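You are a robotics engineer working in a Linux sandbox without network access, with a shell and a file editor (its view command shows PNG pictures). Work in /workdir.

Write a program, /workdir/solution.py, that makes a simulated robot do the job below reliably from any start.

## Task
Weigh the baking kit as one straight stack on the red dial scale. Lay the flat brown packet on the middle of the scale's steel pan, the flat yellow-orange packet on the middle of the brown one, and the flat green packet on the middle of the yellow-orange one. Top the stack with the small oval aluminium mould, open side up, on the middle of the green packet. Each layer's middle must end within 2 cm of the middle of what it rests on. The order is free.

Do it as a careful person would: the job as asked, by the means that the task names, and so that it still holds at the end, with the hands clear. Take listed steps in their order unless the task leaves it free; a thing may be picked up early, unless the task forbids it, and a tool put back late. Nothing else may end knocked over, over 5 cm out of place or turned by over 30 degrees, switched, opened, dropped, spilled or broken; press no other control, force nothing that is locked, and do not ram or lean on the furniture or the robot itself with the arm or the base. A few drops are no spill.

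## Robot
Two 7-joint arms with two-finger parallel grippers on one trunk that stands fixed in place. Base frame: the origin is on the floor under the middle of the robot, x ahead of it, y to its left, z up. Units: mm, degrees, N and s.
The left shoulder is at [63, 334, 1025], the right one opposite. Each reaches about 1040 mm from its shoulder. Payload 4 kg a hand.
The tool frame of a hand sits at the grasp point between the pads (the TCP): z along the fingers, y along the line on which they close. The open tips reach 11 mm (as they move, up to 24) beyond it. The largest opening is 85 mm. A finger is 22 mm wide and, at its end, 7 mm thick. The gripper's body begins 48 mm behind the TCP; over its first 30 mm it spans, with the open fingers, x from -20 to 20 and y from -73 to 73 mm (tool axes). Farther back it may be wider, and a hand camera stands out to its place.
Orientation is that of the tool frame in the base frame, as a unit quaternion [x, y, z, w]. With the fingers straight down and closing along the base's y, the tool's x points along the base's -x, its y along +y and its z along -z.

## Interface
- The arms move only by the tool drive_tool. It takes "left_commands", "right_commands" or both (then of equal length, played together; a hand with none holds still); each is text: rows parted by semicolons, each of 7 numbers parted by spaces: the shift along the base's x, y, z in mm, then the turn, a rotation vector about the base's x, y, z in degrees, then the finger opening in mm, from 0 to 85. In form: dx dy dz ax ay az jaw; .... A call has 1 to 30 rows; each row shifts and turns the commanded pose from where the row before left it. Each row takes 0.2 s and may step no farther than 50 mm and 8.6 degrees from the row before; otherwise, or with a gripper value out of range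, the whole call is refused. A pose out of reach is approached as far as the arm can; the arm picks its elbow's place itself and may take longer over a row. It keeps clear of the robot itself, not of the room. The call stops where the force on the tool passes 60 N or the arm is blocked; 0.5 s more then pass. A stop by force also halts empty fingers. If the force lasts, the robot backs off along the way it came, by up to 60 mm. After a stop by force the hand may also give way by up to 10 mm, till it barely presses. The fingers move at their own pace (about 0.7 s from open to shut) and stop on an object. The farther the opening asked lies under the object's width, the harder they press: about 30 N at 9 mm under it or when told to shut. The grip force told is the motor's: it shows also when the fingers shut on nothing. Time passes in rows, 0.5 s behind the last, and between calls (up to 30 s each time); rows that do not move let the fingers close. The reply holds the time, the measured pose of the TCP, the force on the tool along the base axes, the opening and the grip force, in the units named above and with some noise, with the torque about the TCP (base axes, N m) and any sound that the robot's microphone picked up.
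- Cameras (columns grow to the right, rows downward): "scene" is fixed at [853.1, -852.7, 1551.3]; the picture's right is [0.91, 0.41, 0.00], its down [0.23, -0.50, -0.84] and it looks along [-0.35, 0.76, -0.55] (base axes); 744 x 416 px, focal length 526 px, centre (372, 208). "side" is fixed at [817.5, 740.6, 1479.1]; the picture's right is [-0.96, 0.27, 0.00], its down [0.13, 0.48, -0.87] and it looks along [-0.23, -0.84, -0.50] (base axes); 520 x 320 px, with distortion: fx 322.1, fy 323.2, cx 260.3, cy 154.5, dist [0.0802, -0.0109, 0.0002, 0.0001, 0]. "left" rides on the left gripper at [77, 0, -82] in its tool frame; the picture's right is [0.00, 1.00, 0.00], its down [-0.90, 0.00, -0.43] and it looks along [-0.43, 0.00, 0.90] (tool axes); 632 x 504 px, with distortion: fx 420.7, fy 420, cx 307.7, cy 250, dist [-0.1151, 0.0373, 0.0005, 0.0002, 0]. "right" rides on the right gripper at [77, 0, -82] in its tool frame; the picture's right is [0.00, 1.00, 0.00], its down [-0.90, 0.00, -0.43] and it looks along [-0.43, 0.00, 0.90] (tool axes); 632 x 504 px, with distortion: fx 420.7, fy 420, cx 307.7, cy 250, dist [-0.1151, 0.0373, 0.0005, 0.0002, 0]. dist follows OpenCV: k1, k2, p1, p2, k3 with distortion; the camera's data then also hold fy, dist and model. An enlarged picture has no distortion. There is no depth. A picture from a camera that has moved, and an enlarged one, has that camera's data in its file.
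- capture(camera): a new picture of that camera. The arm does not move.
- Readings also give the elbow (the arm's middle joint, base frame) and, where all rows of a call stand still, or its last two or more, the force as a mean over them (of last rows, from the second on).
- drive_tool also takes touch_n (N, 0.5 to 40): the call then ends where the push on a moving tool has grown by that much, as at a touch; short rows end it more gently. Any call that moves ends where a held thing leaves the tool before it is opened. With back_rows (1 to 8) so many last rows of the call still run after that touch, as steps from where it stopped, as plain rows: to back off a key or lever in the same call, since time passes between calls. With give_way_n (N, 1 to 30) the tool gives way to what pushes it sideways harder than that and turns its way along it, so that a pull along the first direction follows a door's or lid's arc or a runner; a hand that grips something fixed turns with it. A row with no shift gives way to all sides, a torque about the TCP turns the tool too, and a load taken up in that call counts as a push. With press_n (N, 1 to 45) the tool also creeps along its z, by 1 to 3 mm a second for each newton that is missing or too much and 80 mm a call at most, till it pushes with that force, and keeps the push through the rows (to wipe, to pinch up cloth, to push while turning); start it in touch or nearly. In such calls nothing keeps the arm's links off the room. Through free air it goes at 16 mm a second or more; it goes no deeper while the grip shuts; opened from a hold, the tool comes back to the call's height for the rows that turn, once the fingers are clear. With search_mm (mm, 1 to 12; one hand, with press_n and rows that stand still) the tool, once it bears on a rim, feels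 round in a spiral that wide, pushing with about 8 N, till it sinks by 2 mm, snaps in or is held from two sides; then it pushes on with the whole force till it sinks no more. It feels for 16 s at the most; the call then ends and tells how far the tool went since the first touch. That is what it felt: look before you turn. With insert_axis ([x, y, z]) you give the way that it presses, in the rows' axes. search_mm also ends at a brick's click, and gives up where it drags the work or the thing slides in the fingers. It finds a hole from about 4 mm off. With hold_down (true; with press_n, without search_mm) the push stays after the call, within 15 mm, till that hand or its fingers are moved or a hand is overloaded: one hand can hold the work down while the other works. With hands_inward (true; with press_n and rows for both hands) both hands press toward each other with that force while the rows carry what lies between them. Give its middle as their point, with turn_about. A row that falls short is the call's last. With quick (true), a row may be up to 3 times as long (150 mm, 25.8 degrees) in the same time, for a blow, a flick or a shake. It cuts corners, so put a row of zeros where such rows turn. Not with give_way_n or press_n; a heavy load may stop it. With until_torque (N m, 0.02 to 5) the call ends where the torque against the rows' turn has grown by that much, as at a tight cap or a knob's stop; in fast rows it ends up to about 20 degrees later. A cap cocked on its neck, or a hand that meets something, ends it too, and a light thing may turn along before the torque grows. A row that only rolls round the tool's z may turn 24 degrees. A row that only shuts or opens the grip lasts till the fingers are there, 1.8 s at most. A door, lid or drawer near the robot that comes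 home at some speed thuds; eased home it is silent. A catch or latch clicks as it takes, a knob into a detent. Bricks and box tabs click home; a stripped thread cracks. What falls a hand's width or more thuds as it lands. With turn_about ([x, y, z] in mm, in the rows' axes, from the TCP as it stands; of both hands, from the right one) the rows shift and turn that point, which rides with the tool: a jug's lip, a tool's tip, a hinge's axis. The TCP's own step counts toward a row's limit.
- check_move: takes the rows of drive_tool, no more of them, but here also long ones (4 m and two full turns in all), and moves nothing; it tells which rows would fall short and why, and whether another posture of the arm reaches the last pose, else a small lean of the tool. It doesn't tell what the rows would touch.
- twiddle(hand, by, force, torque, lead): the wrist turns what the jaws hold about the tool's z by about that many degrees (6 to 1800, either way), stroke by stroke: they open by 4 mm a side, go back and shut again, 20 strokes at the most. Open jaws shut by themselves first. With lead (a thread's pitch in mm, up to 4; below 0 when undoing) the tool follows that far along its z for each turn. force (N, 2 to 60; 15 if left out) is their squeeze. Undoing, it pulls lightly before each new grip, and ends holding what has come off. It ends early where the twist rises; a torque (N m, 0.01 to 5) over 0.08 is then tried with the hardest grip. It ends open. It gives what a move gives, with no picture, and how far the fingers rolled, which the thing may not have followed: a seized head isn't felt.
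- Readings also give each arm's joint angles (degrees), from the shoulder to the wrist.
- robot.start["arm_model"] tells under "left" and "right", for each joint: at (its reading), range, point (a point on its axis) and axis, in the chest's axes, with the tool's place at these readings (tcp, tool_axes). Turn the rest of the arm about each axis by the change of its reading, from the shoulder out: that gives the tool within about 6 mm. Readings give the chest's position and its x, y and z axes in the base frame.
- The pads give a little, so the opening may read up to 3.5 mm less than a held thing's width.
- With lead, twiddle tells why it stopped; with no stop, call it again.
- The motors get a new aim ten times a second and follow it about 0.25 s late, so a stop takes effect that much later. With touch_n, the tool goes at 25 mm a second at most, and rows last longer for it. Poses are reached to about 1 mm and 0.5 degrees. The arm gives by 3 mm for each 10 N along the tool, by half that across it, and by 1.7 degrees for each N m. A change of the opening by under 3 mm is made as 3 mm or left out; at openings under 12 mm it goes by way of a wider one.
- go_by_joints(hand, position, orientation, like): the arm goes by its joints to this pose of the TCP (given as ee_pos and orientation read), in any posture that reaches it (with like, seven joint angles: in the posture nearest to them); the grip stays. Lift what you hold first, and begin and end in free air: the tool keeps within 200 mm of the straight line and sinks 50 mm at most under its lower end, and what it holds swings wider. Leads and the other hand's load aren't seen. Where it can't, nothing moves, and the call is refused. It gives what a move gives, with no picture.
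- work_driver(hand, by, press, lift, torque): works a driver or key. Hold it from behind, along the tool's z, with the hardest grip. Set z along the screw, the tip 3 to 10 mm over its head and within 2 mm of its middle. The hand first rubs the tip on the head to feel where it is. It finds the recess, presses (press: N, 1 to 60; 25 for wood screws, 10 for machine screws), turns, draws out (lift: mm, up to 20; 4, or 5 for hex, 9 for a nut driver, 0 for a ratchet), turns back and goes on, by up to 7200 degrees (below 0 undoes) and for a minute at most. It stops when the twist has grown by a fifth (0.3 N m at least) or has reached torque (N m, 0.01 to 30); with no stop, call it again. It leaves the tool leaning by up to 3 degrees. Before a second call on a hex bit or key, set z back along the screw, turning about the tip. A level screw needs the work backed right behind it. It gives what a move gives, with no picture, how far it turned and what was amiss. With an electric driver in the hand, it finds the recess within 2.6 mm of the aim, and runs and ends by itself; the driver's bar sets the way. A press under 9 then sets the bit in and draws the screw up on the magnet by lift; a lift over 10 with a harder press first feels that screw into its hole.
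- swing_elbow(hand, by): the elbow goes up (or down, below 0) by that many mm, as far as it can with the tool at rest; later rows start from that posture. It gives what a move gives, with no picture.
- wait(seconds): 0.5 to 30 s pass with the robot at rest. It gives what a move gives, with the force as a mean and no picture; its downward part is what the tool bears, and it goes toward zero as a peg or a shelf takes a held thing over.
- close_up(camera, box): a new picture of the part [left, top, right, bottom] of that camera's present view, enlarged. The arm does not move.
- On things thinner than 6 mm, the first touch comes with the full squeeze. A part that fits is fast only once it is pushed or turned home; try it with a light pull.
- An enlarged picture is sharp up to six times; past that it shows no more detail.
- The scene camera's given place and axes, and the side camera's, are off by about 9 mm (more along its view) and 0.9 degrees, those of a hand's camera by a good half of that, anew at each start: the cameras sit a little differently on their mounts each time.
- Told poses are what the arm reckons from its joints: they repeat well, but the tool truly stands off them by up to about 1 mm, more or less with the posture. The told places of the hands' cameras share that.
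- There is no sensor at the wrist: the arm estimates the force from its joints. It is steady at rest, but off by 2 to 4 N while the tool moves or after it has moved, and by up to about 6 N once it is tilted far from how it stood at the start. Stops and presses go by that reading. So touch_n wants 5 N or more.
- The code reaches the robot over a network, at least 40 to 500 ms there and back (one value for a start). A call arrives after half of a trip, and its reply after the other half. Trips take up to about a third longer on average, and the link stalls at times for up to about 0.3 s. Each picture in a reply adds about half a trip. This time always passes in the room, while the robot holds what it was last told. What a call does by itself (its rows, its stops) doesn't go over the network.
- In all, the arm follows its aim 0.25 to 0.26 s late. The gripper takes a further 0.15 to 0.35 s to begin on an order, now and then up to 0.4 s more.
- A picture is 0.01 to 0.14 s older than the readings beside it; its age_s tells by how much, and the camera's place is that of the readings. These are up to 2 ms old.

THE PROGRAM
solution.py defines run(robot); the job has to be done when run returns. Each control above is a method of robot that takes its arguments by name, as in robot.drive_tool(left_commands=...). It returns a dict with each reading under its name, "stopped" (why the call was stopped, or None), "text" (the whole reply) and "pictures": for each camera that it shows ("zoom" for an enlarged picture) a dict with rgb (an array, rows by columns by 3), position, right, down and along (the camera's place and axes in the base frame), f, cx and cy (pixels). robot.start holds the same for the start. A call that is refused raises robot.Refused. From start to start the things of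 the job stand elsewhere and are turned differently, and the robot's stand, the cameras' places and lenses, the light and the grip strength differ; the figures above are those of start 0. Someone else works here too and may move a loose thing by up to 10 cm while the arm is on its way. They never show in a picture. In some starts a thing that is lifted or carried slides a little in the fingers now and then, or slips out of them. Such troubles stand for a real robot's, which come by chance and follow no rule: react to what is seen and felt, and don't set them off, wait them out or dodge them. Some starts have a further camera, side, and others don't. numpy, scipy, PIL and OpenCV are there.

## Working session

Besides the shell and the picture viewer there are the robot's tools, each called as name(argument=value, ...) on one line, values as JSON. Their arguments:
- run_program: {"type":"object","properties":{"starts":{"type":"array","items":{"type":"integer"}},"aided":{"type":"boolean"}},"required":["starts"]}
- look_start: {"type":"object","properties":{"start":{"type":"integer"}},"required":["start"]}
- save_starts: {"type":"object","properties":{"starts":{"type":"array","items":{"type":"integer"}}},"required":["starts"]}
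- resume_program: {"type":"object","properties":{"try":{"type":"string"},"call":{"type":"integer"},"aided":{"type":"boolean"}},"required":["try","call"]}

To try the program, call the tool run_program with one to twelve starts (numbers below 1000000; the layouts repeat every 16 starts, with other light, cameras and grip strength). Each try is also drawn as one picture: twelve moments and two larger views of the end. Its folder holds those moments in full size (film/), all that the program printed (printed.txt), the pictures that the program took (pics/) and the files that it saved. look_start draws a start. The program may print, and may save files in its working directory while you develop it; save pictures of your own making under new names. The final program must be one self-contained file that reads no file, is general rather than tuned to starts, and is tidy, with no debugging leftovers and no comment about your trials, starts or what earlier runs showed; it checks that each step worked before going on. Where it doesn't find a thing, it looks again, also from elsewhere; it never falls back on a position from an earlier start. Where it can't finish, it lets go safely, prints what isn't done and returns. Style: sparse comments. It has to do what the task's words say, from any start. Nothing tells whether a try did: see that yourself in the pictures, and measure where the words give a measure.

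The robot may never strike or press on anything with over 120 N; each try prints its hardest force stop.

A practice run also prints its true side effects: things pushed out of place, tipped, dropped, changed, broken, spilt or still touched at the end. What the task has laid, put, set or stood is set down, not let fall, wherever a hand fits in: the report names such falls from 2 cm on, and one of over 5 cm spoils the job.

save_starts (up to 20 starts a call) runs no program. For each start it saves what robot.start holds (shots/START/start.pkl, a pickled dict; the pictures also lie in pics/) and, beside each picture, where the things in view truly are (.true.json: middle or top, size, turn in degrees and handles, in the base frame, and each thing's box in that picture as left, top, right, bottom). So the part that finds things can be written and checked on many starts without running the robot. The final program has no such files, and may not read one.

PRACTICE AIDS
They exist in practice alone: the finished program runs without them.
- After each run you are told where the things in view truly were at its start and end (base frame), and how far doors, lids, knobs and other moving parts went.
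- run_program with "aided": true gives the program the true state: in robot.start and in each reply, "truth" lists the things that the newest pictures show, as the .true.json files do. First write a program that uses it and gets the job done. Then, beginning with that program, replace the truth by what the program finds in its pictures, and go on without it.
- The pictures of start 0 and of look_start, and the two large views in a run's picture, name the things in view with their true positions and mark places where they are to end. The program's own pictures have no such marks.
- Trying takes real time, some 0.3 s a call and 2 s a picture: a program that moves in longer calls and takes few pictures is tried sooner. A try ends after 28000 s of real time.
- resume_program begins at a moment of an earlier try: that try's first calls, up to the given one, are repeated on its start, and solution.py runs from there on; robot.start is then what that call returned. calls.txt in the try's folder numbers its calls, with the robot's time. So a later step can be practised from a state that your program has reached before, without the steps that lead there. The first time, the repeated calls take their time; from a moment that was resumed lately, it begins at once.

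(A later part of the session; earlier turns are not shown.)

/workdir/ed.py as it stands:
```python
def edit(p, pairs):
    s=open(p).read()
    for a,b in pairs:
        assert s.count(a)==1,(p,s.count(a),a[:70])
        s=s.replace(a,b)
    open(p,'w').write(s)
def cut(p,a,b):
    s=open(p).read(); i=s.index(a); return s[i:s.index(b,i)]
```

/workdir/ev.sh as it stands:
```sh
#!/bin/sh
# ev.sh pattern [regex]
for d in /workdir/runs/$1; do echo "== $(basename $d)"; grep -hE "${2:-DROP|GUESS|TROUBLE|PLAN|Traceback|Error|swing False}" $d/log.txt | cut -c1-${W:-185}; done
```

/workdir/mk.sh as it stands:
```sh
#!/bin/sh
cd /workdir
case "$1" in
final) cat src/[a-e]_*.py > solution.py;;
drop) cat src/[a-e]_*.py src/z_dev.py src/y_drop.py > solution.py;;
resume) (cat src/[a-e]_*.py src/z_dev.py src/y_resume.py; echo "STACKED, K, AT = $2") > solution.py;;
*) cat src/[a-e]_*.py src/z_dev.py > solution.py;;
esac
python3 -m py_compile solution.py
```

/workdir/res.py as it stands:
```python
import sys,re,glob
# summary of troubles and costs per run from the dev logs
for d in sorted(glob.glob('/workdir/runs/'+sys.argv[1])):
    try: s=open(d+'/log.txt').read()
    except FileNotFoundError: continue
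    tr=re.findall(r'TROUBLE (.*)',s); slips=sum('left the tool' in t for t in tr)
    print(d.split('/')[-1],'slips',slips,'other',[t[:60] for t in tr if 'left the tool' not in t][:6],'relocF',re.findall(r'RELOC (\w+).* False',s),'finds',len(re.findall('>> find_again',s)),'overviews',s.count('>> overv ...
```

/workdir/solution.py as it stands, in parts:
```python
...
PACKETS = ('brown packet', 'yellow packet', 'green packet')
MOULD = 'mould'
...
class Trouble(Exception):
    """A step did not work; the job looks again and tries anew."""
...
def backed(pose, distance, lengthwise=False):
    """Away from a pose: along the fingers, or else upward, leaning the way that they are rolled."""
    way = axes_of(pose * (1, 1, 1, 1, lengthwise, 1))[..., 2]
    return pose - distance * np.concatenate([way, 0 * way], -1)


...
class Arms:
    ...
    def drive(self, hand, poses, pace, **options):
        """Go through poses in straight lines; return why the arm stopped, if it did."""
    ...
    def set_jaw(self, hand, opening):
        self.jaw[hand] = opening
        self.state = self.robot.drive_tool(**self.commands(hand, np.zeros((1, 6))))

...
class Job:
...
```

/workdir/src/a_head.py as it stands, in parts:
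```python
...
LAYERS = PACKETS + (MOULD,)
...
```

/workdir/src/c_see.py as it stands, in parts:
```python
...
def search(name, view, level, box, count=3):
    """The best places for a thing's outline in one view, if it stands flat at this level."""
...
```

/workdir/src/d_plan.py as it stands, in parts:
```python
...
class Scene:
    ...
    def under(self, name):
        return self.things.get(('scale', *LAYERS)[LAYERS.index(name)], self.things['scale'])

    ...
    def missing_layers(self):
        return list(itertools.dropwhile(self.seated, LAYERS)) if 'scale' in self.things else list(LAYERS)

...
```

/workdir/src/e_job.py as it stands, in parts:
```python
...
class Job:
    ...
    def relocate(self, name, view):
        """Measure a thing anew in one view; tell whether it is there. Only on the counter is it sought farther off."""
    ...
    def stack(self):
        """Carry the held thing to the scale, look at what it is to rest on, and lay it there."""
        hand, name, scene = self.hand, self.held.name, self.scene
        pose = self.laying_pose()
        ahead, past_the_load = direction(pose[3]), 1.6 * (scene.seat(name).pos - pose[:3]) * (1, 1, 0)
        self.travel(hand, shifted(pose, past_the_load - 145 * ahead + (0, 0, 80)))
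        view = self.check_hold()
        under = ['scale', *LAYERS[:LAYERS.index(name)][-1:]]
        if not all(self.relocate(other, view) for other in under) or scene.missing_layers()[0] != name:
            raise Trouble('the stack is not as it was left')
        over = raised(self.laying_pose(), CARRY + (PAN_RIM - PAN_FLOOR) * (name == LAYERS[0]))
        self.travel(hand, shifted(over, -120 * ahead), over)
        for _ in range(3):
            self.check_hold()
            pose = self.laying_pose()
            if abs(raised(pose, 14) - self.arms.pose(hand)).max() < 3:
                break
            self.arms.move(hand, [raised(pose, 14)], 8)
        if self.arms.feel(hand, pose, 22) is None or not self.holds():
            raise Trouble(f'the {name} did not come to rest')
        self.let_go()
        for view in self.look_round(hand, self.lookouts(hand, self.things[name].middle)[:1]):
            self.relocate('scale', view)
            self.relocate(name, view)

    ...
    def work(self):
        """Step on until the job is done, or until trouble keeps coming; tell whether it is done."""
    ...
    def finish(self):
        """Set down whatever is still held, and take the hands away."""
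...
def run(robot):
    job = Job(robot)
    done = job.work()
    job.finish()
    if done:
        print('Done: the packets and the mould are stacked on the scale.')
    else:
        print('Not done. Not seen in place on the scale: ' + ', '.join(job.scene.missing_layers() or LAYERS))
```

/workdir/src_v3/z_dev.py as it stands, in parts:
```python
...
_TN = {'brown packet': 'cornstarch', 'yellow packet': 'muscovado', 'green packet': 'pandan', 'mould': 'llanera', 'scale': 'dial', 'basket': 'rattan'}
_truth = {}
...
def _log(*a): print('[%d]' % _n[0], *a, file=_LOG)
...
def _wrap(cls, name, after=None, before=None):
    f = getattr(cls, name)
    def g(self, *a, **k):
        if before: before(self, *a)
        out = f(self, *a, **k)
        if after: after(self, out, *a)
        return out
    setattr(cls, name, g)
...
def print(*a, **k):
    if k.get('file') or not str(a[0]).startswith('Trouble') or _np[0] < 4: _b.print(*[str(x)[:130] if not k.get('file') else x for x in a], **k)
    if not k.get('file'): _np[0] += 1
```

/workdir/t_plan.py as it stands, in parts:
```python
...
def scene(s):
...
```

resume_program(try="012_start47", call=106, aided=true)

```text
start 47: the program ran to its end; ended at 311 s after 88 calls; force stops 0; side effects: none; picture: runs/022_start47/film.png
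truly, at the start (base frame, mm): cornstarch packet middle [537.0, -248.0, 886.0], turned 0.0 degrees; dial scale pan top [810.0, -300.0, 1080.0], turned -90.0 degrees; muscovado packet middle [615.0, -251.0, 886.0], turned 0.0 degrees; pandan packet middle [665.0, 36.0, 886.0], turned 0.0 degrees; llanera mould middle [740.0, 305.0, 916.0], turned 0.0 degrees
truly, at the end (base frame, mm): cornstarch packet middle [812.0, -300.0, 1086.0], turned -90.0 degrees; dial scale pan top [810.0, -300.0, 1079.0], turned -90.0 degrees; muscovado packet middle [814.0, -300.0, 1098.0], turned 90.0 degrees; pandan packet middle [814.0, -300.0, 1110.0], turned -90.0 degrees; llanera mould middle [812.0, -302.0, 1135.0], turned 1.0 degrees; scale pan middle [810.0, -300.0, 1079.0], slid to 1.2 (shut -3.0, open 24.0); dial scale middle [807.0, -300.0, 962.0], turned -90.0 degrees; wooden kitchen sign middle [896.0, 590.0, 1083.0], turned -10.0 degrees; turf mat middle [750.0, 555.0, 886.0], turned 0.0 degrees; rattan basket middle [740.0, 305.0, 933.0], turned -6.0 degrees; ribbed canister middle [675.0, 785.0, 1004.0], turned 0.0 degrees; ribbed canister middle [780.0, 785.0, 1004.0], turned 0.0 degrees
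truly, parts that move: scale pan slides from -3 (shut) to 24 (open) mm: -0 at the start, -0 to 4.3 on the way, 1.2 at the end
Done: the packets and the mould are stacked on the scale.
```

```bash
cd /workdir && W=170 ./ev.sh '022*' 'GUESS|TROUBLE|PLAN|Traceback|FEEL' | head -12; ./mk.sh
```

```text
== 022_start47
[41] GUESS 4 views ['mould [766.5 220.3 918.7] yaw -177.8 lean 38.9 s1.20 ERR [ 0.  -0.1 -1.9] yaw 0.2 truetilt 39'] [1.2, 1.2, 1.19, 1.18, 1.18]
[41] PLAN ('mould', True) shift left c101 [758.6 211.1 974.5   2.2  35.  -25.2] 36.0 7.5 (array([794. , -68. , 885.7]), -45.00000000000001)
[46] FEEL None
[52] FEEL -8.626380301821799
[59] PLAN ('mould', True) stack right c1 [755.  -89.1 922.8 -49.   42.   13.7] 36.0 7.5 None
[67] FEEL None
[79] FEEL -4.400387182617849
```

run_program(starts=[123,124,125,126,127,128,129,130,131,132,133,134], aided=false)

```text
start 123: the program ran to its end; ended at 266 s after 163 calls; force stops 0; side effects: none; picture: runs/023_start123/film.png
truly, at the start (base frame, mm): cornstarch packet middle [754.0, -376.0, 886.0], turned 0.0 degrees; dial scale pan top [810.0, -200.0, 1080.0], turned -90.0 degrees; muscovado packet middle [496.0, -218.0, 886.0], turned 0.0 degrees; pandan packet middle [552.0, 47.0, 886.0], turned 0.0 degrees; llanera mould middle [771.0, 280.0, 916.0], turned 0.0 degrees; scale pan middle [810.0, -200.0, 1081.0], slid to -0.0 (shut -3.0, open 24.0)
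truly, at the end (base frame, mm): cornstarch packet middle [810.0, -200.0, 1086.0], turned -91.0 degrees; dial scale pan top [810.0, -200.0, 1079.0], turned -90.0 degrees; muscovado packet middle [810.0, -200.0, 1098.0], turned -91.0 degrees; pandan packet middle [811.0, -200.0, 1110.0], turned -91.0 degrees; llanera mould middle [809.0, -199.0, 1135.0], turned -1.0 degrees; scale pan middle [810.0, -200.0, 1079.0], slid to 1.2 (shut -3.0, open 24.0); ribbed canister middle [706.0, 760.0, 1004.0], turned 0.0 degrees; turf mat middle [781.0, 530.0, 886.0], turned 0.0 degrees; wooden kitchen sign middle [927.0, 565.0, 1083.0], turned -10.0 degrees; rattan basket middle [771.0, 280.0, 933.0], turned -6.0 degrees; ribbed canister middle [811.0, 760.0, 1004.0], turned 0.0 degrees; dial scale middle [807.0, -200.0, 962.0], turned -90.0 degrees
truly, parts that move: scale pan slides from -3 (shut) to 24 (open) mm: -0 at the start, -0 to 4.2 on the way, 1.2 at the end
Done: the packets and the mould are stacked on the scale.

start 124: the program ran to its end; ended at 302 s after 162 calls; force stops 0; side effects: none; picture: runs/023_start124/film.png
truly, at the start (base frame, mm): cornstarch packet middle [707.0, -394.0, 886.0], turned 0.0 degrees; dial scale pan top [810.0, -250.0, 1080.0], turned -90.0 degrees; muscovado packet middle [504.0, -191.0, 886.0], turned 0.0 degrees; pandan packet middle [687.0, -157.0, 886.0], turned 0.0 degrees; llanera mould middle [740.0, 282.0, 916.0], turned 0.0 degrees
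truly, at the end (base frame, mm): cornstarch packet middle [811.0, -250.0, 1086.0], turned -89.0 degrees; dial scale pan top [810.0, -250.0, 1079.0], turned -90.0 degrees; muscovado packet middle [813.0, -250.0, 1098.0], turned -88.0 degrees; pandan packet middle [813.0, -250.0, 1110.0], turned -88.0 degrees; llanera mould middle [814.0, -249.0, 1135.0], turned 1.0 degrees; scale pan middle [810.0, -250.0, 1079.0], slid to 1.2 (shut -3.0, open 24.0); wooden kitchen sign middle [896.0, 567.0, 1083.0], turned -10.0 degrees; ribbed canister middle [675.0, 762.0, 1004.0], turned 0.0 degrees; turf mat middle [750.0, 532.0, 886.0], turned 0.0 degrees; rattan basket middle [740.0, 282.0, 933.0], turned -6.0 degrees; dial scale middle [807.0, -250.0, 962.0], turned -90.0 degrees; ribbed canister middle [780.0, 762.0, 1004.0], turned 0.0 degrees
truly, parts that move: scale pan slides from -3 (shut) to 24 (open) mm: -0 at the start, -0 to 4 on the way, 1.2 at the end
Done: the packets and the mould are stacked on the scale.

start 125: the program ran to its end; ended at 293 s after 189 calls; force stops 0; side effects: none; picture: runs/023_start125/film.png
truly, at the start (base frame, mm): cornstarch packet middle [529.0, -430.0, 886.0], turned 0.0 degrees; dial scale pan top [810.0, -250.0, 1080.0], turned -90.0 degrees; muscovado packet middle [649.0, -187.0, 886.0], turned 0.0 degrees; pandan packet middle [777.0, -28.0, 886.0], turned 0.0 degrees; llanera mould middle [693.0, 230.0, 916.0], turned 0.0 degrees
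truly, at the end (base frame, mm): cornstarch packet middle [812.0, -249.0, 1086.0], turned 90.0 degrees; dial scale pan top [810.0, -250.0, 1079.0], turned -90.0 degrees; muscovado packet middle [811.0, -249.0, 1098.0], turned -90.0 degrees; pandan packet middle [811.0, -249.0, 1110.0], turned -90.0 degrees; llanera mould middle [811.0, -250.0, 1135.0], turned 0.0 degrees; wooden kitchen sign middle [849.0, 515.0, 1083.0], turned -10.0 degrees; ribbed canister middle [628.0, 710.0, 1004.0], turned 0.0 degrees; scale pan middle [810.0, -250.0, 1079.0], slid to 1.2 (shut -3.0, open 24.0); ribbed canister middle [733.0, 710.0, 1004.0], turned 0.0 degrees; turf mat middle [703.0, 480.0, 886.0], turned 0.0 degrees; dial scale middle [807.0, -250.0, 962.0], turned -90.0 degrees; rattan basket middle [693.0, 230.0, 933.0], turned -6.0 degrees
truly, parts that move: scale pan slides from -3 (shut) to 24 (open) mm: -0 at the start, -0 to 4.6 on the way, 1.2 at the end
Trouble: the fingers missed the brown packet
Done: the packets and the mould are stacked on the scale.

start 126: the program ran to its end; ended at 290 s after 179 calls; force stops 0; side effects: none; picture: runs/023_start126/film.png
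truly, at the start (base frame, mm): cornstarch packet middle [499.0, -438.0, 886.0], turned 0.0 degrees; dial scale pan top [810.0, -250.0, 1080.0], turned -90.0 degrees; muscovado packet middle [557.0, -220.0, 886.0], turned 0.0 degrees; pandan packet middle [645.0, -41.0, 886.0], turned 0.0 degrees; llanera mould middle [800.0, 230.0, 916.0], turned 0.0 degrees
truly, at the end (base frame, mm): cornstarch packet middle [812.0, -249.0, 1086.0], turned 90.0 degrees; dial scale pan top [810.0, -250.0, 1079.0], turned -90.0 degrees; muscovado packet middle [812.0, -249.0, 1098.0], turned -90.0 degrees; pandan packet middle [811.0, -248.0, 1110.0], turned -90.0 degrees; llanera mould middle [812.0, -249.0, 1135.0], turned 1.0 degrees; scale pan middle [810.0, -250.0, 1079.0], slid to 1.2 (shut -3.0, open 24.0); ribbed canister middle [735.0, 710.0, 1004.0], turned 0.0 degrees; turf mat middle [810.0, 480.0, 886.0], turned 0.0 degrees; dial scale middle [807.0, -250.0, 962.0], turned -90.0 degrees; wooden kitchen sign middle [956.0, 515.0, 1083.0], turned -10.0 degrees
truly, parts that move: scale pan slides from -3 (shut) to 24 (open) mm: -0 at the start, -0 to 3.8 on the way, 1.2 at the end
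Trouble: the right hand did not get there: stopped in row 7 (right hand): the held thing left the tool; the commanded pose is now 
Done: the packets and the mould are stacked on the scale.

start 127: the program ran to its end; ended at 366 s after 224 calls; force stops 0; side effects: none; picture: runs/023_start127/film.png
truly, at the start (base frame, mm): cornstarch packet middle [537.0, -248.0, 886.0], turned 0.0 degrees; dial scale pan top [810.0, -300.0, 1080.0], turned -90.0 degrees; muscovado packet middle [615.0, -251.0, 886.0], turned 0.0 degrees; pandan packet middle [665.0, 36.0, 886.0], turned 0.0 degrees; llanera mould middle [740.0, 305.0, 916.0], turned 0.0 degrees
truly, at the end (base frame, mm): cornstarch packet middle [810.0, -300.0, 1086.0], turned -90.0 degrees; dial scale pan top [810.0, -300.0, 1079.0], turned -90.0 degrees; muscovado packet middle [810.0, -300.0, 1098.0], turned 90.0 degrees; pandan packet middle [810.0, -299.0, 1110.0], turned -90.0 degrees; llanera mould middle [810.0, -299.0, 1135.0], turned 0.0 degrees; scale pan middle [810.0, -300.0, 1079.0], slid to 1.2 (shut -3.0, open 24.0); dial scale middle [807.0, -300.0, 962.0], turned -90.0 degrees; wooden kitchen sign middle [896.0, 590.0, 1083.0], turned -10.0 degrees; turf mat middle [750.0, 555.0, 886.0], turned 0.0 degrees; rattan basket middle [740.0, 305.0, 933.0], turned -6.0 degrees; ribbed canister middle [675.0, 785.0, 1004.0], turned 0.0 degrees; ribbed canister middle [780.0, 785.0, 1004.0], turned 0.0 degrees
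truly, parts that move: scale pan slides from -3 (shut) to 24 (open) mm: -0 at the start, -0 to 4.2 on the way, 1.2 at the end
Trouble: the right hand did not get there: stopped in row 15 (right hand): the held thing left the tool; the commanded pose is now
Trouble: the right hand did not get there: stopped in row 18 (right hand): the held thing left the tool; the commanded pose is now
Done: the packets and the mould are stacked on the scale.

start 128: the program ran to its end; ended at 221 s after 150 calls; force stops 0; side effects: none; picture: runs/023_start128/film.png
truly, at the start (base frame, mm): cornstarch packet middle [514.0, -395.0, 886.0], turned 0.0 degrees; dial scale pan top [810.0, -250.0, 1080.0], turned -90.0 degrees; muscovado packet middle [652.0, -139.0, 886.0], turned 0.0 degrees; pandan packet middle [588.0, -32.0, 886.0], turned 0.0 degrees; llanera mould middle [801.0, 230.0, 916.0], turned 0.0 degrees
truly, at the end (base frame, mm): cornstarch packet middle [810.0, -249.0, 1086.0], turned 90.0 degrees; dial scale pan top [810.0, -250.0, 1079.0], turned -90.0 degrees; muscovado packet middle [810.0, -249.0, 1098.0], turned -90.0 degrees; pandan packet middle [810.0, -250.0, 1110.0], turned -91.0 degrees; llanera mould middle [809.0, -249.0, 1135.0], turned -1.0 degrees; scale pan middle [810.0, -250.0, 1079.0], slid to 1.2 (shut -3.0, open 24.0); ribbed canister middle [736.0, 710.0, 1004.0], turned 0.0 degrees; dial scale middle [807.0, -250.0, 962.0], turned -90.0 degrees; turf mat middle [811.0, 480.0, 886.0], turned 0.0 degrees; ribbed canister middle [841.0, 710.0, 1004.0], turned 0.0 degrees; wooden kitchen sign middle [957.0, 515.0, 1083.0], turned -10.0 degrees
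truly, parts that move: scale pan slides from -3 (shut) to 24 (open) mm: -0 at the start, -0 to 5.1 on the way, 1.2 at the end
Done: the packets and the mould are stacked on the scale.

start 129: the program ran to its end; ended at 251 s after 165 calls; force stops 0; side effects: none; picture: runs/023_start129/film.png
truly, at the start (base frame, mm): cornstarch packet middle [628.0, -191.0, 886.0], turned 0.0 degrees; dial scale pan top [810.0, -200.0, 1080.0], turned -90.0 degrees; muscovado packet middle [542.0, -146.0, 886.0], turned 0.0 degrees; pandan packet middle [740.0, 70.0, 886.0], turned 0.0 degrees; llanera mould middle [740.0, 374.0, 916.0], turned 0.0 degrees
truly, at the end (base frame, mm): cornstarch packet middle [809.0, -199.0, 1086.0], turned -90.0 degrees; dial scale pan top [810.0, -200.0, 1079.0], turned -90.0 degrees; muscovado packet middle [809.0, -199.0, 1098.0], turned -91.0 degrees; pandan packet middle [808.0, -199.0, 1110.0], turned -91.0 degrees; llanera mould middle [807.0, -198.0, 1135.0], turned -1.0 degrees; rattan basket middle [740.0, 374.0, 933.0], turned -6.0 degrees; scale pan middle [810.0, -200.0, 1079.0], slid to 1.2 (shut -3.0, open 24.0); turf mat middle [750.0, 624.0, 886.0], turned 0.0 degrees; dial scale middle [807.0, -200.0, 962.0], turned -90.0 degrees
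truly, parts that move: scale pan slides from -3 (shut) to 24 (open) mm: -0 at the start, -0 to 4.1 on the way, 1.2 at the end
Done: the packets and the mould are stacked on the scale.

start 130: the program ran to its end; ended at 259 s after 152 calls; force stops 0; side effects: none; picture: runs/023_start130/film.png
truly, at the start (base frame, mm): cornstarch packet middle [662.0, -149.0, 886.0], turned 0.0 degrees; dial scale pan top [810.0, -250.0, 1080.0], turned -90.0 degrees; muscovado packet middle [504.0, -124.0, 886.0], turned 0.0 degrees; pandan packet middle [539.0, 96.0, 886.0], turned 0.0 degrees; llanera mould middle [740.0, 357.0, 916.0], turned 0.0 degrees
truly, at the end (base frame, mm): cornstarch packet middle [809.0, -249.0, 1086.0], turned -91.0 degrees; dial scale pan top [810.0, -250.0, 1079.0], turned -90.0 degrees; muscovado packet middle [809.0, -249.0, 1098.0], turned -91.0 degrees; pandan packet middle [809.0, -249.0, 1110.0], turned -92.0 degrees; llanera mould middle [805.0, -247.0, 1135.0], turned -1.0 degrees; scale pan middle [810.0, -250.0, 1079.0], slid to 1.2 (shut -3.0, open 24.0); rattan basket middle [740.0, 357.0, 933.0], turned -6.0 degrees; wooden kitchen sign middle [896.0, 642.0, 1083.0], turned -10.0 degrees; turf mat middle [750.0, 607.0, 886.0], turned 0.0 degrees; dial scale middle [807.0, -250.0, 962.0], turned -90.0 degrees; ribbed canister middle [675.0, 837.0, 1004.0], turned 0.0 degrees
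truly, parts that move: scale pan slides from -3 (shut) to 24 (open) mm: -0 at the start, -0 to 4.4 on the way, 1.2 at the end
Done: the packets and the mould are stacked on the scale.

start 131: the program ran to its end; ended at 270 s after 164 calls; force stops 0; side effects: none; picture: runs/023_start131/film.png
truly, at the start (base frame, mm): cornstarch packet middle [836.0, -374.0, 886.0], turned 0.0 degrees; dial scale pan top [810.0, -200.0, 1080.0], turned -90.0 degrees; muscovado packet middle [561.0, -103.0, 886.0], turned 0.0 degrees; pandan packet middle [645.0, 36.0, 886.0], turned 0.0 degrees; llanera mould middle [789.0, 280.0, 916.0], turned 0.0 degrees
truly, at the end (base frame, mm): cornstarch packet middle [808.0, -199.0, 1086.0], turned 90.0 degrees; dial scale pan top [810.0, -200.0, 1079.0], turned -90.0 degrees; muscovado packet middle [807.0, -199.0, 1098.0], turned -90.0 degrees; pandan packet middle [808.0, -199.0, 1110.0], turned -90.0 degrees; llanera mould middle [806.0, -198.0, 1135.0], turned 0.0 degrees; scale pan middle [810.0, -200.0, 1079.0], slid to 1.2 (shut -3.0, open 24.0); ribbed canister middle [724.0, 760.0, 1004.0], turned 0.0 degrees; turf mat middle [799.0, 530.0, 886.0], turned 0.0 degrees; wooden kitchen sign middle [945.0, 565.0, 1083.0], turned -10.0 degrees; rattan basket middle [789.0, 280.0, 933.0], turned -6.0 degrees; dial scale middle [807.0, -200.0, 962.0], turned -90.0 degrees; ribbed canister middle [829.0, 760.0, 1004.0], turned 0.0 degrees
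truly, parts that move: scale pan slides from -3 (shut) to 24 (open) mm: -0 at the start, -0 to 4.4 on the way, 1.2 at the end
Done: the packets and the mould are stacked on the scale.

start 132: the program ran to its end; ended at 311 s after 168 calls; force stops 0; side effects: none; picture: runs/023_start132/film.png
truly, at the start (base frame, mm): cornstarch packet middle [607.0, -307.0, 886.0], turned 0.0 degrees; dial scale pan top [810.0, -250.0, 1080.0], turned -90.0 degrees; muscovado packet middle [636.0, -196.0, 886.0], turned 0.0 degrees; pandan packet middle [839.0, 79.0, 886.0], turned 0.0 degrees; llanera mould middle [740.0, 308.0, 916.0], turned 0.0 degrees
truly, at the end (base frame, mm): cornstarch packet middle [808.0, -250.0, 1086.0], turned 90.0 degrees; dial scale pan top [810.0, -250.0, 1079.0], turned -90.0 degrees; muscovado packet middle [808.0, -250.0, 1098.0], turned -90.0 degrees; pandan packet middle [807.0, -250.0, 1110.0], turned -90.0 degrees; llanera mould middle [806.0, -251.0, 1135.0], turned 0.0 degrees; scale pan middle [810.0, -250.0, 1079.0], slid to 1.2 (shut -3.0, open 24.0); wooden kitchen sign middle [896.0, 593.0, 1083.0], turned -10.0 degrees; rattan basket middle [740.0, 308.0, 933.0], turned -6.0 degrees; turf mat middle [750.0, 558.0, 886.0], turned 0.0 degrees; ribbed canister middle [675.0, 788.0, 1004.0], turned 0.0 degrees; dial scale middle [807.0, -250.0, 962.0], turned -90.0 degrees
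truly, parts that move: scale pan slides from -3 (shut) to 24 (open) mm: -0 at the start, -0 to 3.6 on the way, 1.2 at the end
Done: the packets and the mould are stacked on the scale.

start 133: the program ran to its end; ended at 256 s after 165 calls; force stops 0; side effects: none; picture: runs/023_start133/film.png
truly, at the start (base frame, mm): cornstarch packet middle [644.0, -299.0, 886.0], turned 0.0 degrees; dial scale pan top [810.0, -300.0, 1080.0], turned -90.0 degrees; muscovado packet middle [519.0, -343.0, 886.0], turned 0.0 degrees; pandan packet middle [686.0, -96.0, 886.0], turned 0.0 degrees; llanera mould middle [771.0, 180.0, 916.0], turned 0.0 degrees
truly, at the end (base frame, mm): cornstarch packet middle [811.0, -300.0, 1086.0], turned 90.0 degrees; dial scale pan top [810.0, -300.0, 1079.0], turned -90.0 degrees; muscovado packet middle [811.0, -300.0, 1098.0], turned 91.0 degrees; pandan packet middle [811.0, -299.0, 1110.0], turned -90.0 degrees; llanera mould middle [809.0, -299.0, 1135.0], turned 0.0 degrees; scale pan middle [810.0, -300.0, 1079.0], slid to 1.2 (shut -3.0, open 24.0); ribbed canister middle [706.0, 660.0, 1004.0], turned 0.0 degrees; dial scale middle [807.0, -300.0, 962.0], turned -90.0 degrees; wooden kitchen sign middle [927.0, 465.0, 1083.0], turned -10.0 degrees; turf mat middle [781.0, 430.0, 886.0], turned 0.0 degrees
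truly, parts that move: scale pan slides from -3 (shut) to 24 (open) mm: -0 at the start, -0 to 5 on the way, 1.2 at the end
Done: the packets and the mould are stacked on the scale.

start 134: the program ran to its end; ended at 296 s after 171 calls; force stops 0; side effects: none; picture: runs/023_start134/film.png
truly, at the start (base frame, mm): cornstarch packet middle [688.0, -151.0, 886.0], turned 0.0 degrees; dial scale pan top [810.0, -250.0, 1080.0], turned -90.0 degrees; muscovado packet middle [544.0, -113.0, 886.0], turned 0.0 degrees; pandan packet middle [740.0, 15.0, 886.0], turned 0.0 degrees; llanera mould middle [671.0, 230.0, 916.0], turned 0.0 degrees; rattan basket middle [671.0, 230.0, 933.0], turned -6.0 degrees
truly, at the end (base frame, mm): cornstarch packet middle [810.0, -251.0, 1086.0], turned -90.0 degrees; dial scale pan top [810.0, -250.0, 1079.0], turned -90.0 degrees; muscovado packet middle [812.0, -250.0, 1098.0], turned -90.0 degrees; pandan packet middle [812.0, -250.0, 1110.0], turned -90.0 degrees; llanera mould middle [811.0, -250.0, 1135.0], turned 0.0 degrees; wooden kitchen sign middle [827.0, 515.0, 1083.0], turned -10.0 degrees; ribbed canister middle [606.0, 710.0, 1004.0], turned 0.0 degrees; scale pan middle [810.0, -250.0, 1079.0], slid to 1.2 (shut -3.0, open 24.0); ribbed canister middle [711.0, 710.0, 1004.0], turned 0.0 degrees; turf mat middle [681.0, 480.0, 886.0], turned 0.0 degrees; dial scale middle [807.0, -250.0, 962.0], turned -90.0 degrees; rattan basket middle [671.0, 230.0, 933.0], turned -6.0 degrees
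truly, parts that move: scale pan slides from -3 (shut) to 24 (open) mm: -0 at the start, -0 to 4.7 on the way, 1.2 at the end
Trouble: the fingers did not land on the green packet
Done: the packets and the mould are stacked on the scale.
```

```bash
cd /workdir; python3 res.py '023*'; grep -B3 'TROUBLE the fingers did' runs/023_start134/log.txt | cut -c1-125; grep -E 'NOTE green|GUESS' runs/023_start134/log.txt | cut -c1-100 | head -4
```

```text
023_start123 slips 0 other [] relocF [] finds 0 overviews 0 plans bd bs ys gs ms ms  
023_start124 slips 0 other [] relocF [] finds 0 overviews 0 plans bs ys gd gs ms ms  
023_start125 slips 0 other ['the fingers missed the brown packet'] relocF [] finds 1 overviews 0 plans bs bs ys gd gs ms ms  
023_start126 slips 1 other [] relocF [] finds 1 overviews 0 plans bs bs ys gs ms ms  
023_start127 slips 2 other [] relocF [] finds 2 overviews 0 plans bs ys yd ys gs gd gs ms ms  
023_start128 slips 0 other [] relocF [] finds 0 overviews 0 plans bs ys gs ms ms  
023_start129 slips 0 other [] relocF [] finds 0 overviews 0 plans bs ys gd gs ms ms  
023_start130 slips 0 other [] relocF [] finds 0 overviews 0 plans bs ys gs ms ms  
023_start131 slips 0 other [] relocF [] finds 0 overviews 0 plans bd bs ys gs ms ms  
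023_start132 slips 0 other [] relocF [] finds 0 overviews 0 plans bs ys gd gs ms ms ms  
023_start133 slips 0 other [] relocF [] finds 0 overviews 0 plans bs ys gd gs ms ms  
023_start134 slips 0 other ['the fingers did not land on the green packet'] relocF [] finds 1 overviews 0 plans bd bs ys gd gd gs ms  
[93]    drive r [738.1  16.  939.3   0.1  30.    0.2] w 26.2 0.1 F [1.1, 1.6, -0.9] q [24, 53, -23, 55, 44, 56, -54] t 172.5 
[94]    drive r [738.2  14.8 906.1   0.1  30.2  -0.1] w 26.2 0.1 F [-0.3, 0.8, 3.3] q [24, 54, -23, 58, 46, 52, -57] t 175.6 
[94] FEEL None
[94] TROUBLE the fingers did not land on the green packet
[27] NOTE green packet [739.8  15.9 880.8] yaw -90.0 lean 0.0 s1.00
[91] NOTE green packet [740.2  15.2 882.5] yaw -90.1 lean 0.5 s1.00
[108] GUESS 4 views ['green packet [698.1 -30.8 882.4] yaw -89.4 lean 1.1 s1.78'] [1.78, 1.78, 1.78,
[108] NOTE green packet [698.1 -30.8 882.4] yaw -89.4 lean 1.1 s1.78
```

View /workdir/runs/023_start127/film.png

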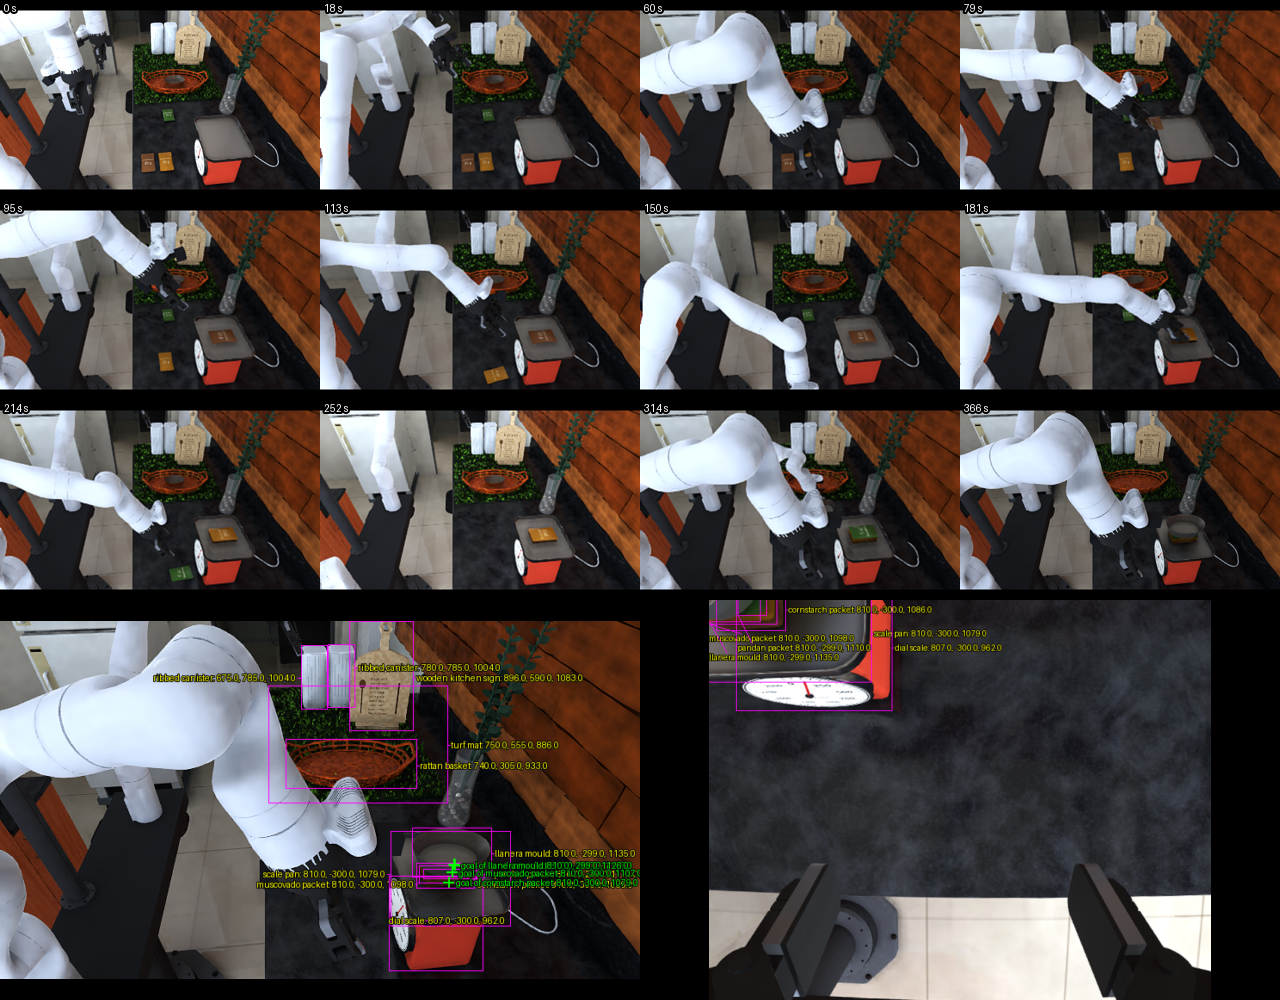

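```bash
cd /workdir && cat > slips.py <<'E'
import re,glob,sys,numpy as np
np.set_printoptions(precision=0,suppress=True,linewidth=200)
rows=[]
for d in sorted(glob.glob('/workdir/runs/0*')):
    if int(d.split('/')[-1][:3])<int(sys.argv[1]): continue
    try: L=open(d+'/log.txt').read().split('\n')
    except FileNotFoundError: continue
    held=None
    for i,l in enumerate(L):
        m=re.search(r'HELD (\w+).*?\[(.*?)\]',l)
        if m: held=m[1],np.array(m[2].split(),float)
        if 'drive' in l and 'the held thing' in l or ('drive' in l and i+1<len(L) and 'left the tool' in L[i+1]):
            p=np.array(re.search(r'drive \w \[(.*?)\]',l)[1].split(),float)
            g=next((re.search(r"GUESS.*?\['(\w+).*?\[(.*?)\] yaw \S+ lean (\S+) s(\d\.\d+)",x) for x in L[i:] if re.search(r"GUESS.*?lean \S+ s1\.",x)),None)
            if g and held: 
                q=np.array(g[2].split(),float); rows.append(np.r_[q[:2]-p[:2],p[2]-880])
                print(d.split('/')[-1][4:],g[1][:3],'from',held[1],'hand',p[:3],'landed',q,'lean',g[3],'d',q[:2]-p[:2])
rows=np.array(rows); print(len(rows),rows.mean(0),rows.std(0),rows.min(0))
E
python3 slips.py 18
```

```text
start48 bro from [ 604. -228.  932.] hand [ 644. -240. 1108.] landed [ 641. -238.  878.] lean 0.2 d [-3.  2.]
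start48 bro from [ 641. -240.  932.] hand [ 637. -237. 1095.] landed [ 642. -241.  878.] lean 0.2 d [ 5. -4.]
start48 gre from [590. -32. 931.] hand [ 624. -136. 1075.] landed [ 619. -108.  877.] lean 0.2 d [-5. 28.]
start48 gre from [ 673. -250. 1184.] hand [ 683. -248. 1160.] landed [ 676. -255.  878.] lean 0.6 d [-7. -7.]
start48 gre from [ 676. -256.  933.] hand [ 666. -248. 1210.] landed [ 664. -202.  878.] lean 0.1 d [-3. 46.]
start103 yel from [ 810. -200. 1093.] hand [636. -69. 903.] landed [635. -61. 879.] lean 0.5 d [-1.  8.]
start103 yel from [ 810. -200. 1093.] hand [636. -68. 958.] landed [635. -61. 879.] lean 0.5 d [-0.  7.]
start103 gre from [655.  11. 935.] hand [ 636.  -30. 1031.] landed [648. -19. 879.] lean 0.7 d [12. 11.]
start103 mou from [763.  31. 932.] hand [ 625. -101. 1159.] landed [622. -83. 879.] lean 0.3 d [-3. 18.]
start103 mou from [618. -83. 931.] hand [ 606. -138. 1111.] landed [ 619. -121.  878.] lean 0.4 d [14. 17.]
start104 yel from [ 650. -114.  936.] hand [ 618. -171. 1045.] landed [ 629. -149.  881.] lean 0.4 d [10. 22.]
start104 yel from [ 627. -150.  938.] hand [ 668. -248. 1190.] landed [ 680. -233.  881.] lean 0.6 d [12. 15.]
start106 yel from [560.  61. 933.] hand [ 599.   14. 1045.] landed [600.  28. 877.] lean 0.9 d [ 1. 14.]
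start107 yel from [ 515. -286.  939.] hand [ 656. -213. 1172.] landed [ 683. -228.  875.] lean 0.4 d [ 27. -14.]
start109 bro from [ 527. -432.  926.] hand [ 568. -374. 1027.] landed [ 560. -397.  877.] lean 0.1 d [ -9. -24.]
start109 gre from [632. -28. 929.] hand [ 618. -149. 1063.] landed [ 629. -122.  877.] lean 0.5 d [11. 27.]
start111 yel from [ 615. -252.  932.] hand [ 631. -263. 1033.] landed [ 630. -261.  880.] lean 0.8 d [-1.  1.]
start111 gre from [666.  38. 932.] hand [ 666.  -95. 1053.] landed [670. -56. 880.] lean 0.3 d [ 4. 40.]
start111 gre from [672. -56. 934.] hand [ 622. -156. 1060.] landed [ 638. -123.  880.] lean 0.3 d [16. 32.]
start111 mou from [744. 306. 955.] hand [730.   0. 972.] landed [760.  53. 881.] lean 1.2 d [30. 53.]
start107 mou from [773. 279. 956.] hand [691.   8. 918.] landed [733.  34. 876.] lean 0.6 d [42. 26.]
start107 mou from [773. 279. 956.] hand [692.   7. 968.] landed [733.  34. 876.] lean 0.6 d [41. 26.]
start107 mou from [732.  36. 928.] hand [ 598.  -75. 1122.] landed [604. -16. 875.] lean 0.7 d [ 7. 59.]
start112 yel from [ 651. -140.  935.] hand [ 621. -186. 1049.] landed [ 619. -173.  881.] lean 0.2 d [-1. 12.]
start112 yel from [ 552. -246.  936.] hand [ 668. -252. 1196.] landed [ 683. -250.  880.] lean 0.3 d [16.  1.]
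start117 gre from [654. -71. 933.] hand [ 625. -168. 1066.] landed [ 641. -158.  878.] lean 0.2 d [16. 10.]
start121 yel from [ 530. -229.  934.] hand [ 668. -200. 1197.] landed [ 658. -152.  880.] lean 1.0 d [-10.  48.]
start121 gre from [659. -47. 935.] hand [ 654. -191. 1197.] landed [ 633. -184.  880.] lean 0.3 d [-21.   6.]
start121 gre from [ 583. -152.  934.] hand [ 595. -162. 1011.] landed [ 584. -154.  880.] lean 0.2 d [-11.   9.]
start126 bro from [ 498. -436.  932.] hand [ 562. -362. 1044.] landed [ 551. -382.  881.] lean 0.6 d [-11. -20.]
start127 yel from [ 615. -251.  934.] hand [ 658. -288. 1148.] landed [ 648. -319.  880.] lean 0.1 d [-10. -30.]
start127 gre from [666.  36. 935.] hand [ 668. -300. 1208.] landed [ 670. -315.  879.] lean 0.1 d [  3. -15.]
32 [  5.  13. 201.] [15. 22. 85.] [-21. -30.  23.]
```

```bash
cd /workdir && python3 - <<'E'
from ed import *
edit('src/e_job.py',[
('''        under = ['scale', *LAYERS[:LAYERS.index(name)][-1:]]
        if not all(self.relocate(other, view) for other in under) or scene.missing_layers()[0] != name:
''','''        under = LAYERS[:LAYERS.index(name)]
        if not all(self.relocate(other, view) for other in ('scale', *under[-1:])) or not all(map(scene.seated, under)):
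'''),
('''    done = job.work()
    job.finish()
''','''    try:
        done = job.work()
    finally:
        job.finish()
'''),
])
E
awk 'length>120{print FILENAME":"FNR": "length}' src/[a-e]_*.py; cat src/y_drop.py
```

```text
# ======== dev: let things fall at awkward spots now and then, and let the job recover
import random as _random
_rng = _random.Random(); _left = {}
def _risky(job, name, rng):
    sc = job.scene; S = sc.things['scale'].pos; L = sc.level; U = rng.uniform
    kind = rng.choice(KINDS[name == MOULD]); axes = np.eye(3)
    top = max([L + PAN_RIM] + [t.pos[2] + 12 for n, t in sc.things.items() if n in PACKETS and n != name and sc.on_pan(n)])
    if kind == 'rim': p = (S[0] - 85 + U(-20, 25), S[1] + U(-30, 30), top + U(15, 30))
    elif kind == 'stack': p = (S[0] + U(-60, -15), S[1] + U(-15, 15), top + U(15, 30))
    elif kind == 'front':
        p = (S[0] - 75 - U(22, 40) - (15 if name == MOULD else 0), S[1] + U(-40, 40), L + U(45, 100)); axes = spin('x', rng.choice((-1, 1)) * U(45, 66))
    elif kind == 'tilt':
        p = (U(580, 660), S[1] + U(-150, 200), L + (U(36, 46) if name in PACKETS else U(60, 110)))
        axes = spin('x', rng.choice((-1, 1)) * U(55, 68)) if name in PACKETS else spin('x', rng.choice((-1, 1)) * U(60, 80))
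    else:
        B = sc.things['basket']; a = math.radians(U(-160, -60)); d = U(-45, 25)
        p = B.world(((190 + d) * math.cos(a), (116 + d) * math.sin(a), 82 + U(20, 70)))
    return kind, np.array(p), axes
KINDS = (['rim', 'rim', 'stack', 'front', 'front', 'tilt'], ['rim', 'stack', 'front', 'basket', 'basket', 'basket', 'tilt'])
def _drop(job, rng):
    name = job.held.name
    for _ in range(80):
        kind, p, axes = _risky(job, name, rng)
        for yaw in (rng.uniform(-25, 25), 45, -45, 90, -90)[3 if kind == 'front' else 0:]:
            t = Thing(name, p, spin('z', yaw) @ axes); R = t.axes @ job.held.axes.T
            pose = pose_of(t.pos - R @ job.held.pos, R)
            if (job.scene.strain(job.hand, np.array([pose, raised(pose, 50)])) < 15).all() and job.scene.obstacles([name]).clearance(pose[None], np.vstack([job.balls(), hand_balls(74 if name in PACKETS else 36)])) > 3: break
        else: continue
        job.travel(job.hand, pose)
        _log('DROP', name, kind, p)
        job.arms.set_jaw(job.hand, 74 if name in PACKETS else 36)
        job.arms.drive(job.hand, [backed(pose, 45, True)], 10)
        job.arms.jaw[job.hand] = 49 if name in PACKETS else 0
        raise Trouble('dropped')
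def _inject(name):
    f = getattr(Job, name)
    def g(self, *a):
        if not _left:
            _rng.seed(int(abs(self.arms.corrections['left'][0][0]) * 1e6))
            _left.update({n: int(_rng.random() < 0.5) for n in PACKETS}); _left[MOULD] = 2
        if _left[self.held.name] and self.grip['width'] in (WALL, PACKET_WIDTH) and (a or name == 'stack'):
            _left[self.held.name] -= 1; _drop(self, _rng)
        return f(self, *a)
    setattr(Job, name, g)
_inject('stack'); _inject('put_aside')
_drops = []; _closely = Job.look_closely; _guesses = Job.guesses; _caps = []
_wrap(Arms, 'look', after=lambda s, o, h: setattr(o, 'cap', (_cap[0], h)))
def _g(s, o, n, v):
    if n in LAYERS:
        _drops.append(dict(name=n, at=s.things[n].pos, caps=[x.cap for x in v], things={k: (t.pos.copy(), t.axes.copy()) for k, t in s.things.items()}, level=s.scene.level, truth=_truth.get(_TN[n]), corr=s.arms.corrections))
        _pickle.dump(_drops, open('drops.pkl', 'wb'))
_wrap(Job, 'guesses', after=_g)
```

```bash
cd /workdir && cat > src/y_pan.py <<'E'

# ======== dev: let things fall on the last stretch to the stack, and let the job recover
import random as _random
_rng = _random.Random(); _left = {}
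_travel = Job.travel
def _tr(self, hand, *poses):
    if self.held and len(poses) == 2:
        if not _left:
            _rng.seed(int(abs(self.arms.corrections['left'][0][0]) * 1e6))
            _left.update({n: int(_rng.random() < 0.55) for n in PACKETS}); _left[MOULD] = 1
        name = self.held.name
        if _left[name]:
            _left[name] -= 1; f = _rng.uniform(0.15, 0.9)
            pose = poses[0] + f * (poses[1] - poses[0])
            _travel(self, hand, poses[0], pose)
            _log('DROP', name, 'short by %.0f' % (120 * (1 - f)))
            self.arms.set_jaw(hand, 66 if name in PACKETS else 22)
            self.arms.drive(hand, [backed(pose, 45, True)], 10)
            self.arms.jaw[hand] = 49 if name in PACKETS else 0
            raise Trouble('dropped')
    return _travel(self, hand, *poses)
Job.travel = _tr
_drops = []
_wrap(Arms, 'look', after=lambda s, o, h: setattr(o, 'cap', (_cap[0], h)))
def _g(s, o, n, v):
    if n in LAYERS:
        _drops.append(dict(name=n, at=s.things[n].pos, caps=[x.cap for x in v], things={k: (t.pos.copy(), t.axes.copy()) for k, t in s.things.items()}, level=s.scene.level, truth=_truth.get(_TN[n]), corr=s.arms.corrections))
        _pickle.dump(_drops, open('drops.pkl', 'wb'))
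_wrap(Job, 'guesses', after=_g)
E
sed -i 's#^resume)#pan) cat src/[a-e]_*.py src/z_dev.py src/y_pan.py > solution.py;;\nresume)#' mk.sh; ./mk.sh pan
```

```text
(no output)
```

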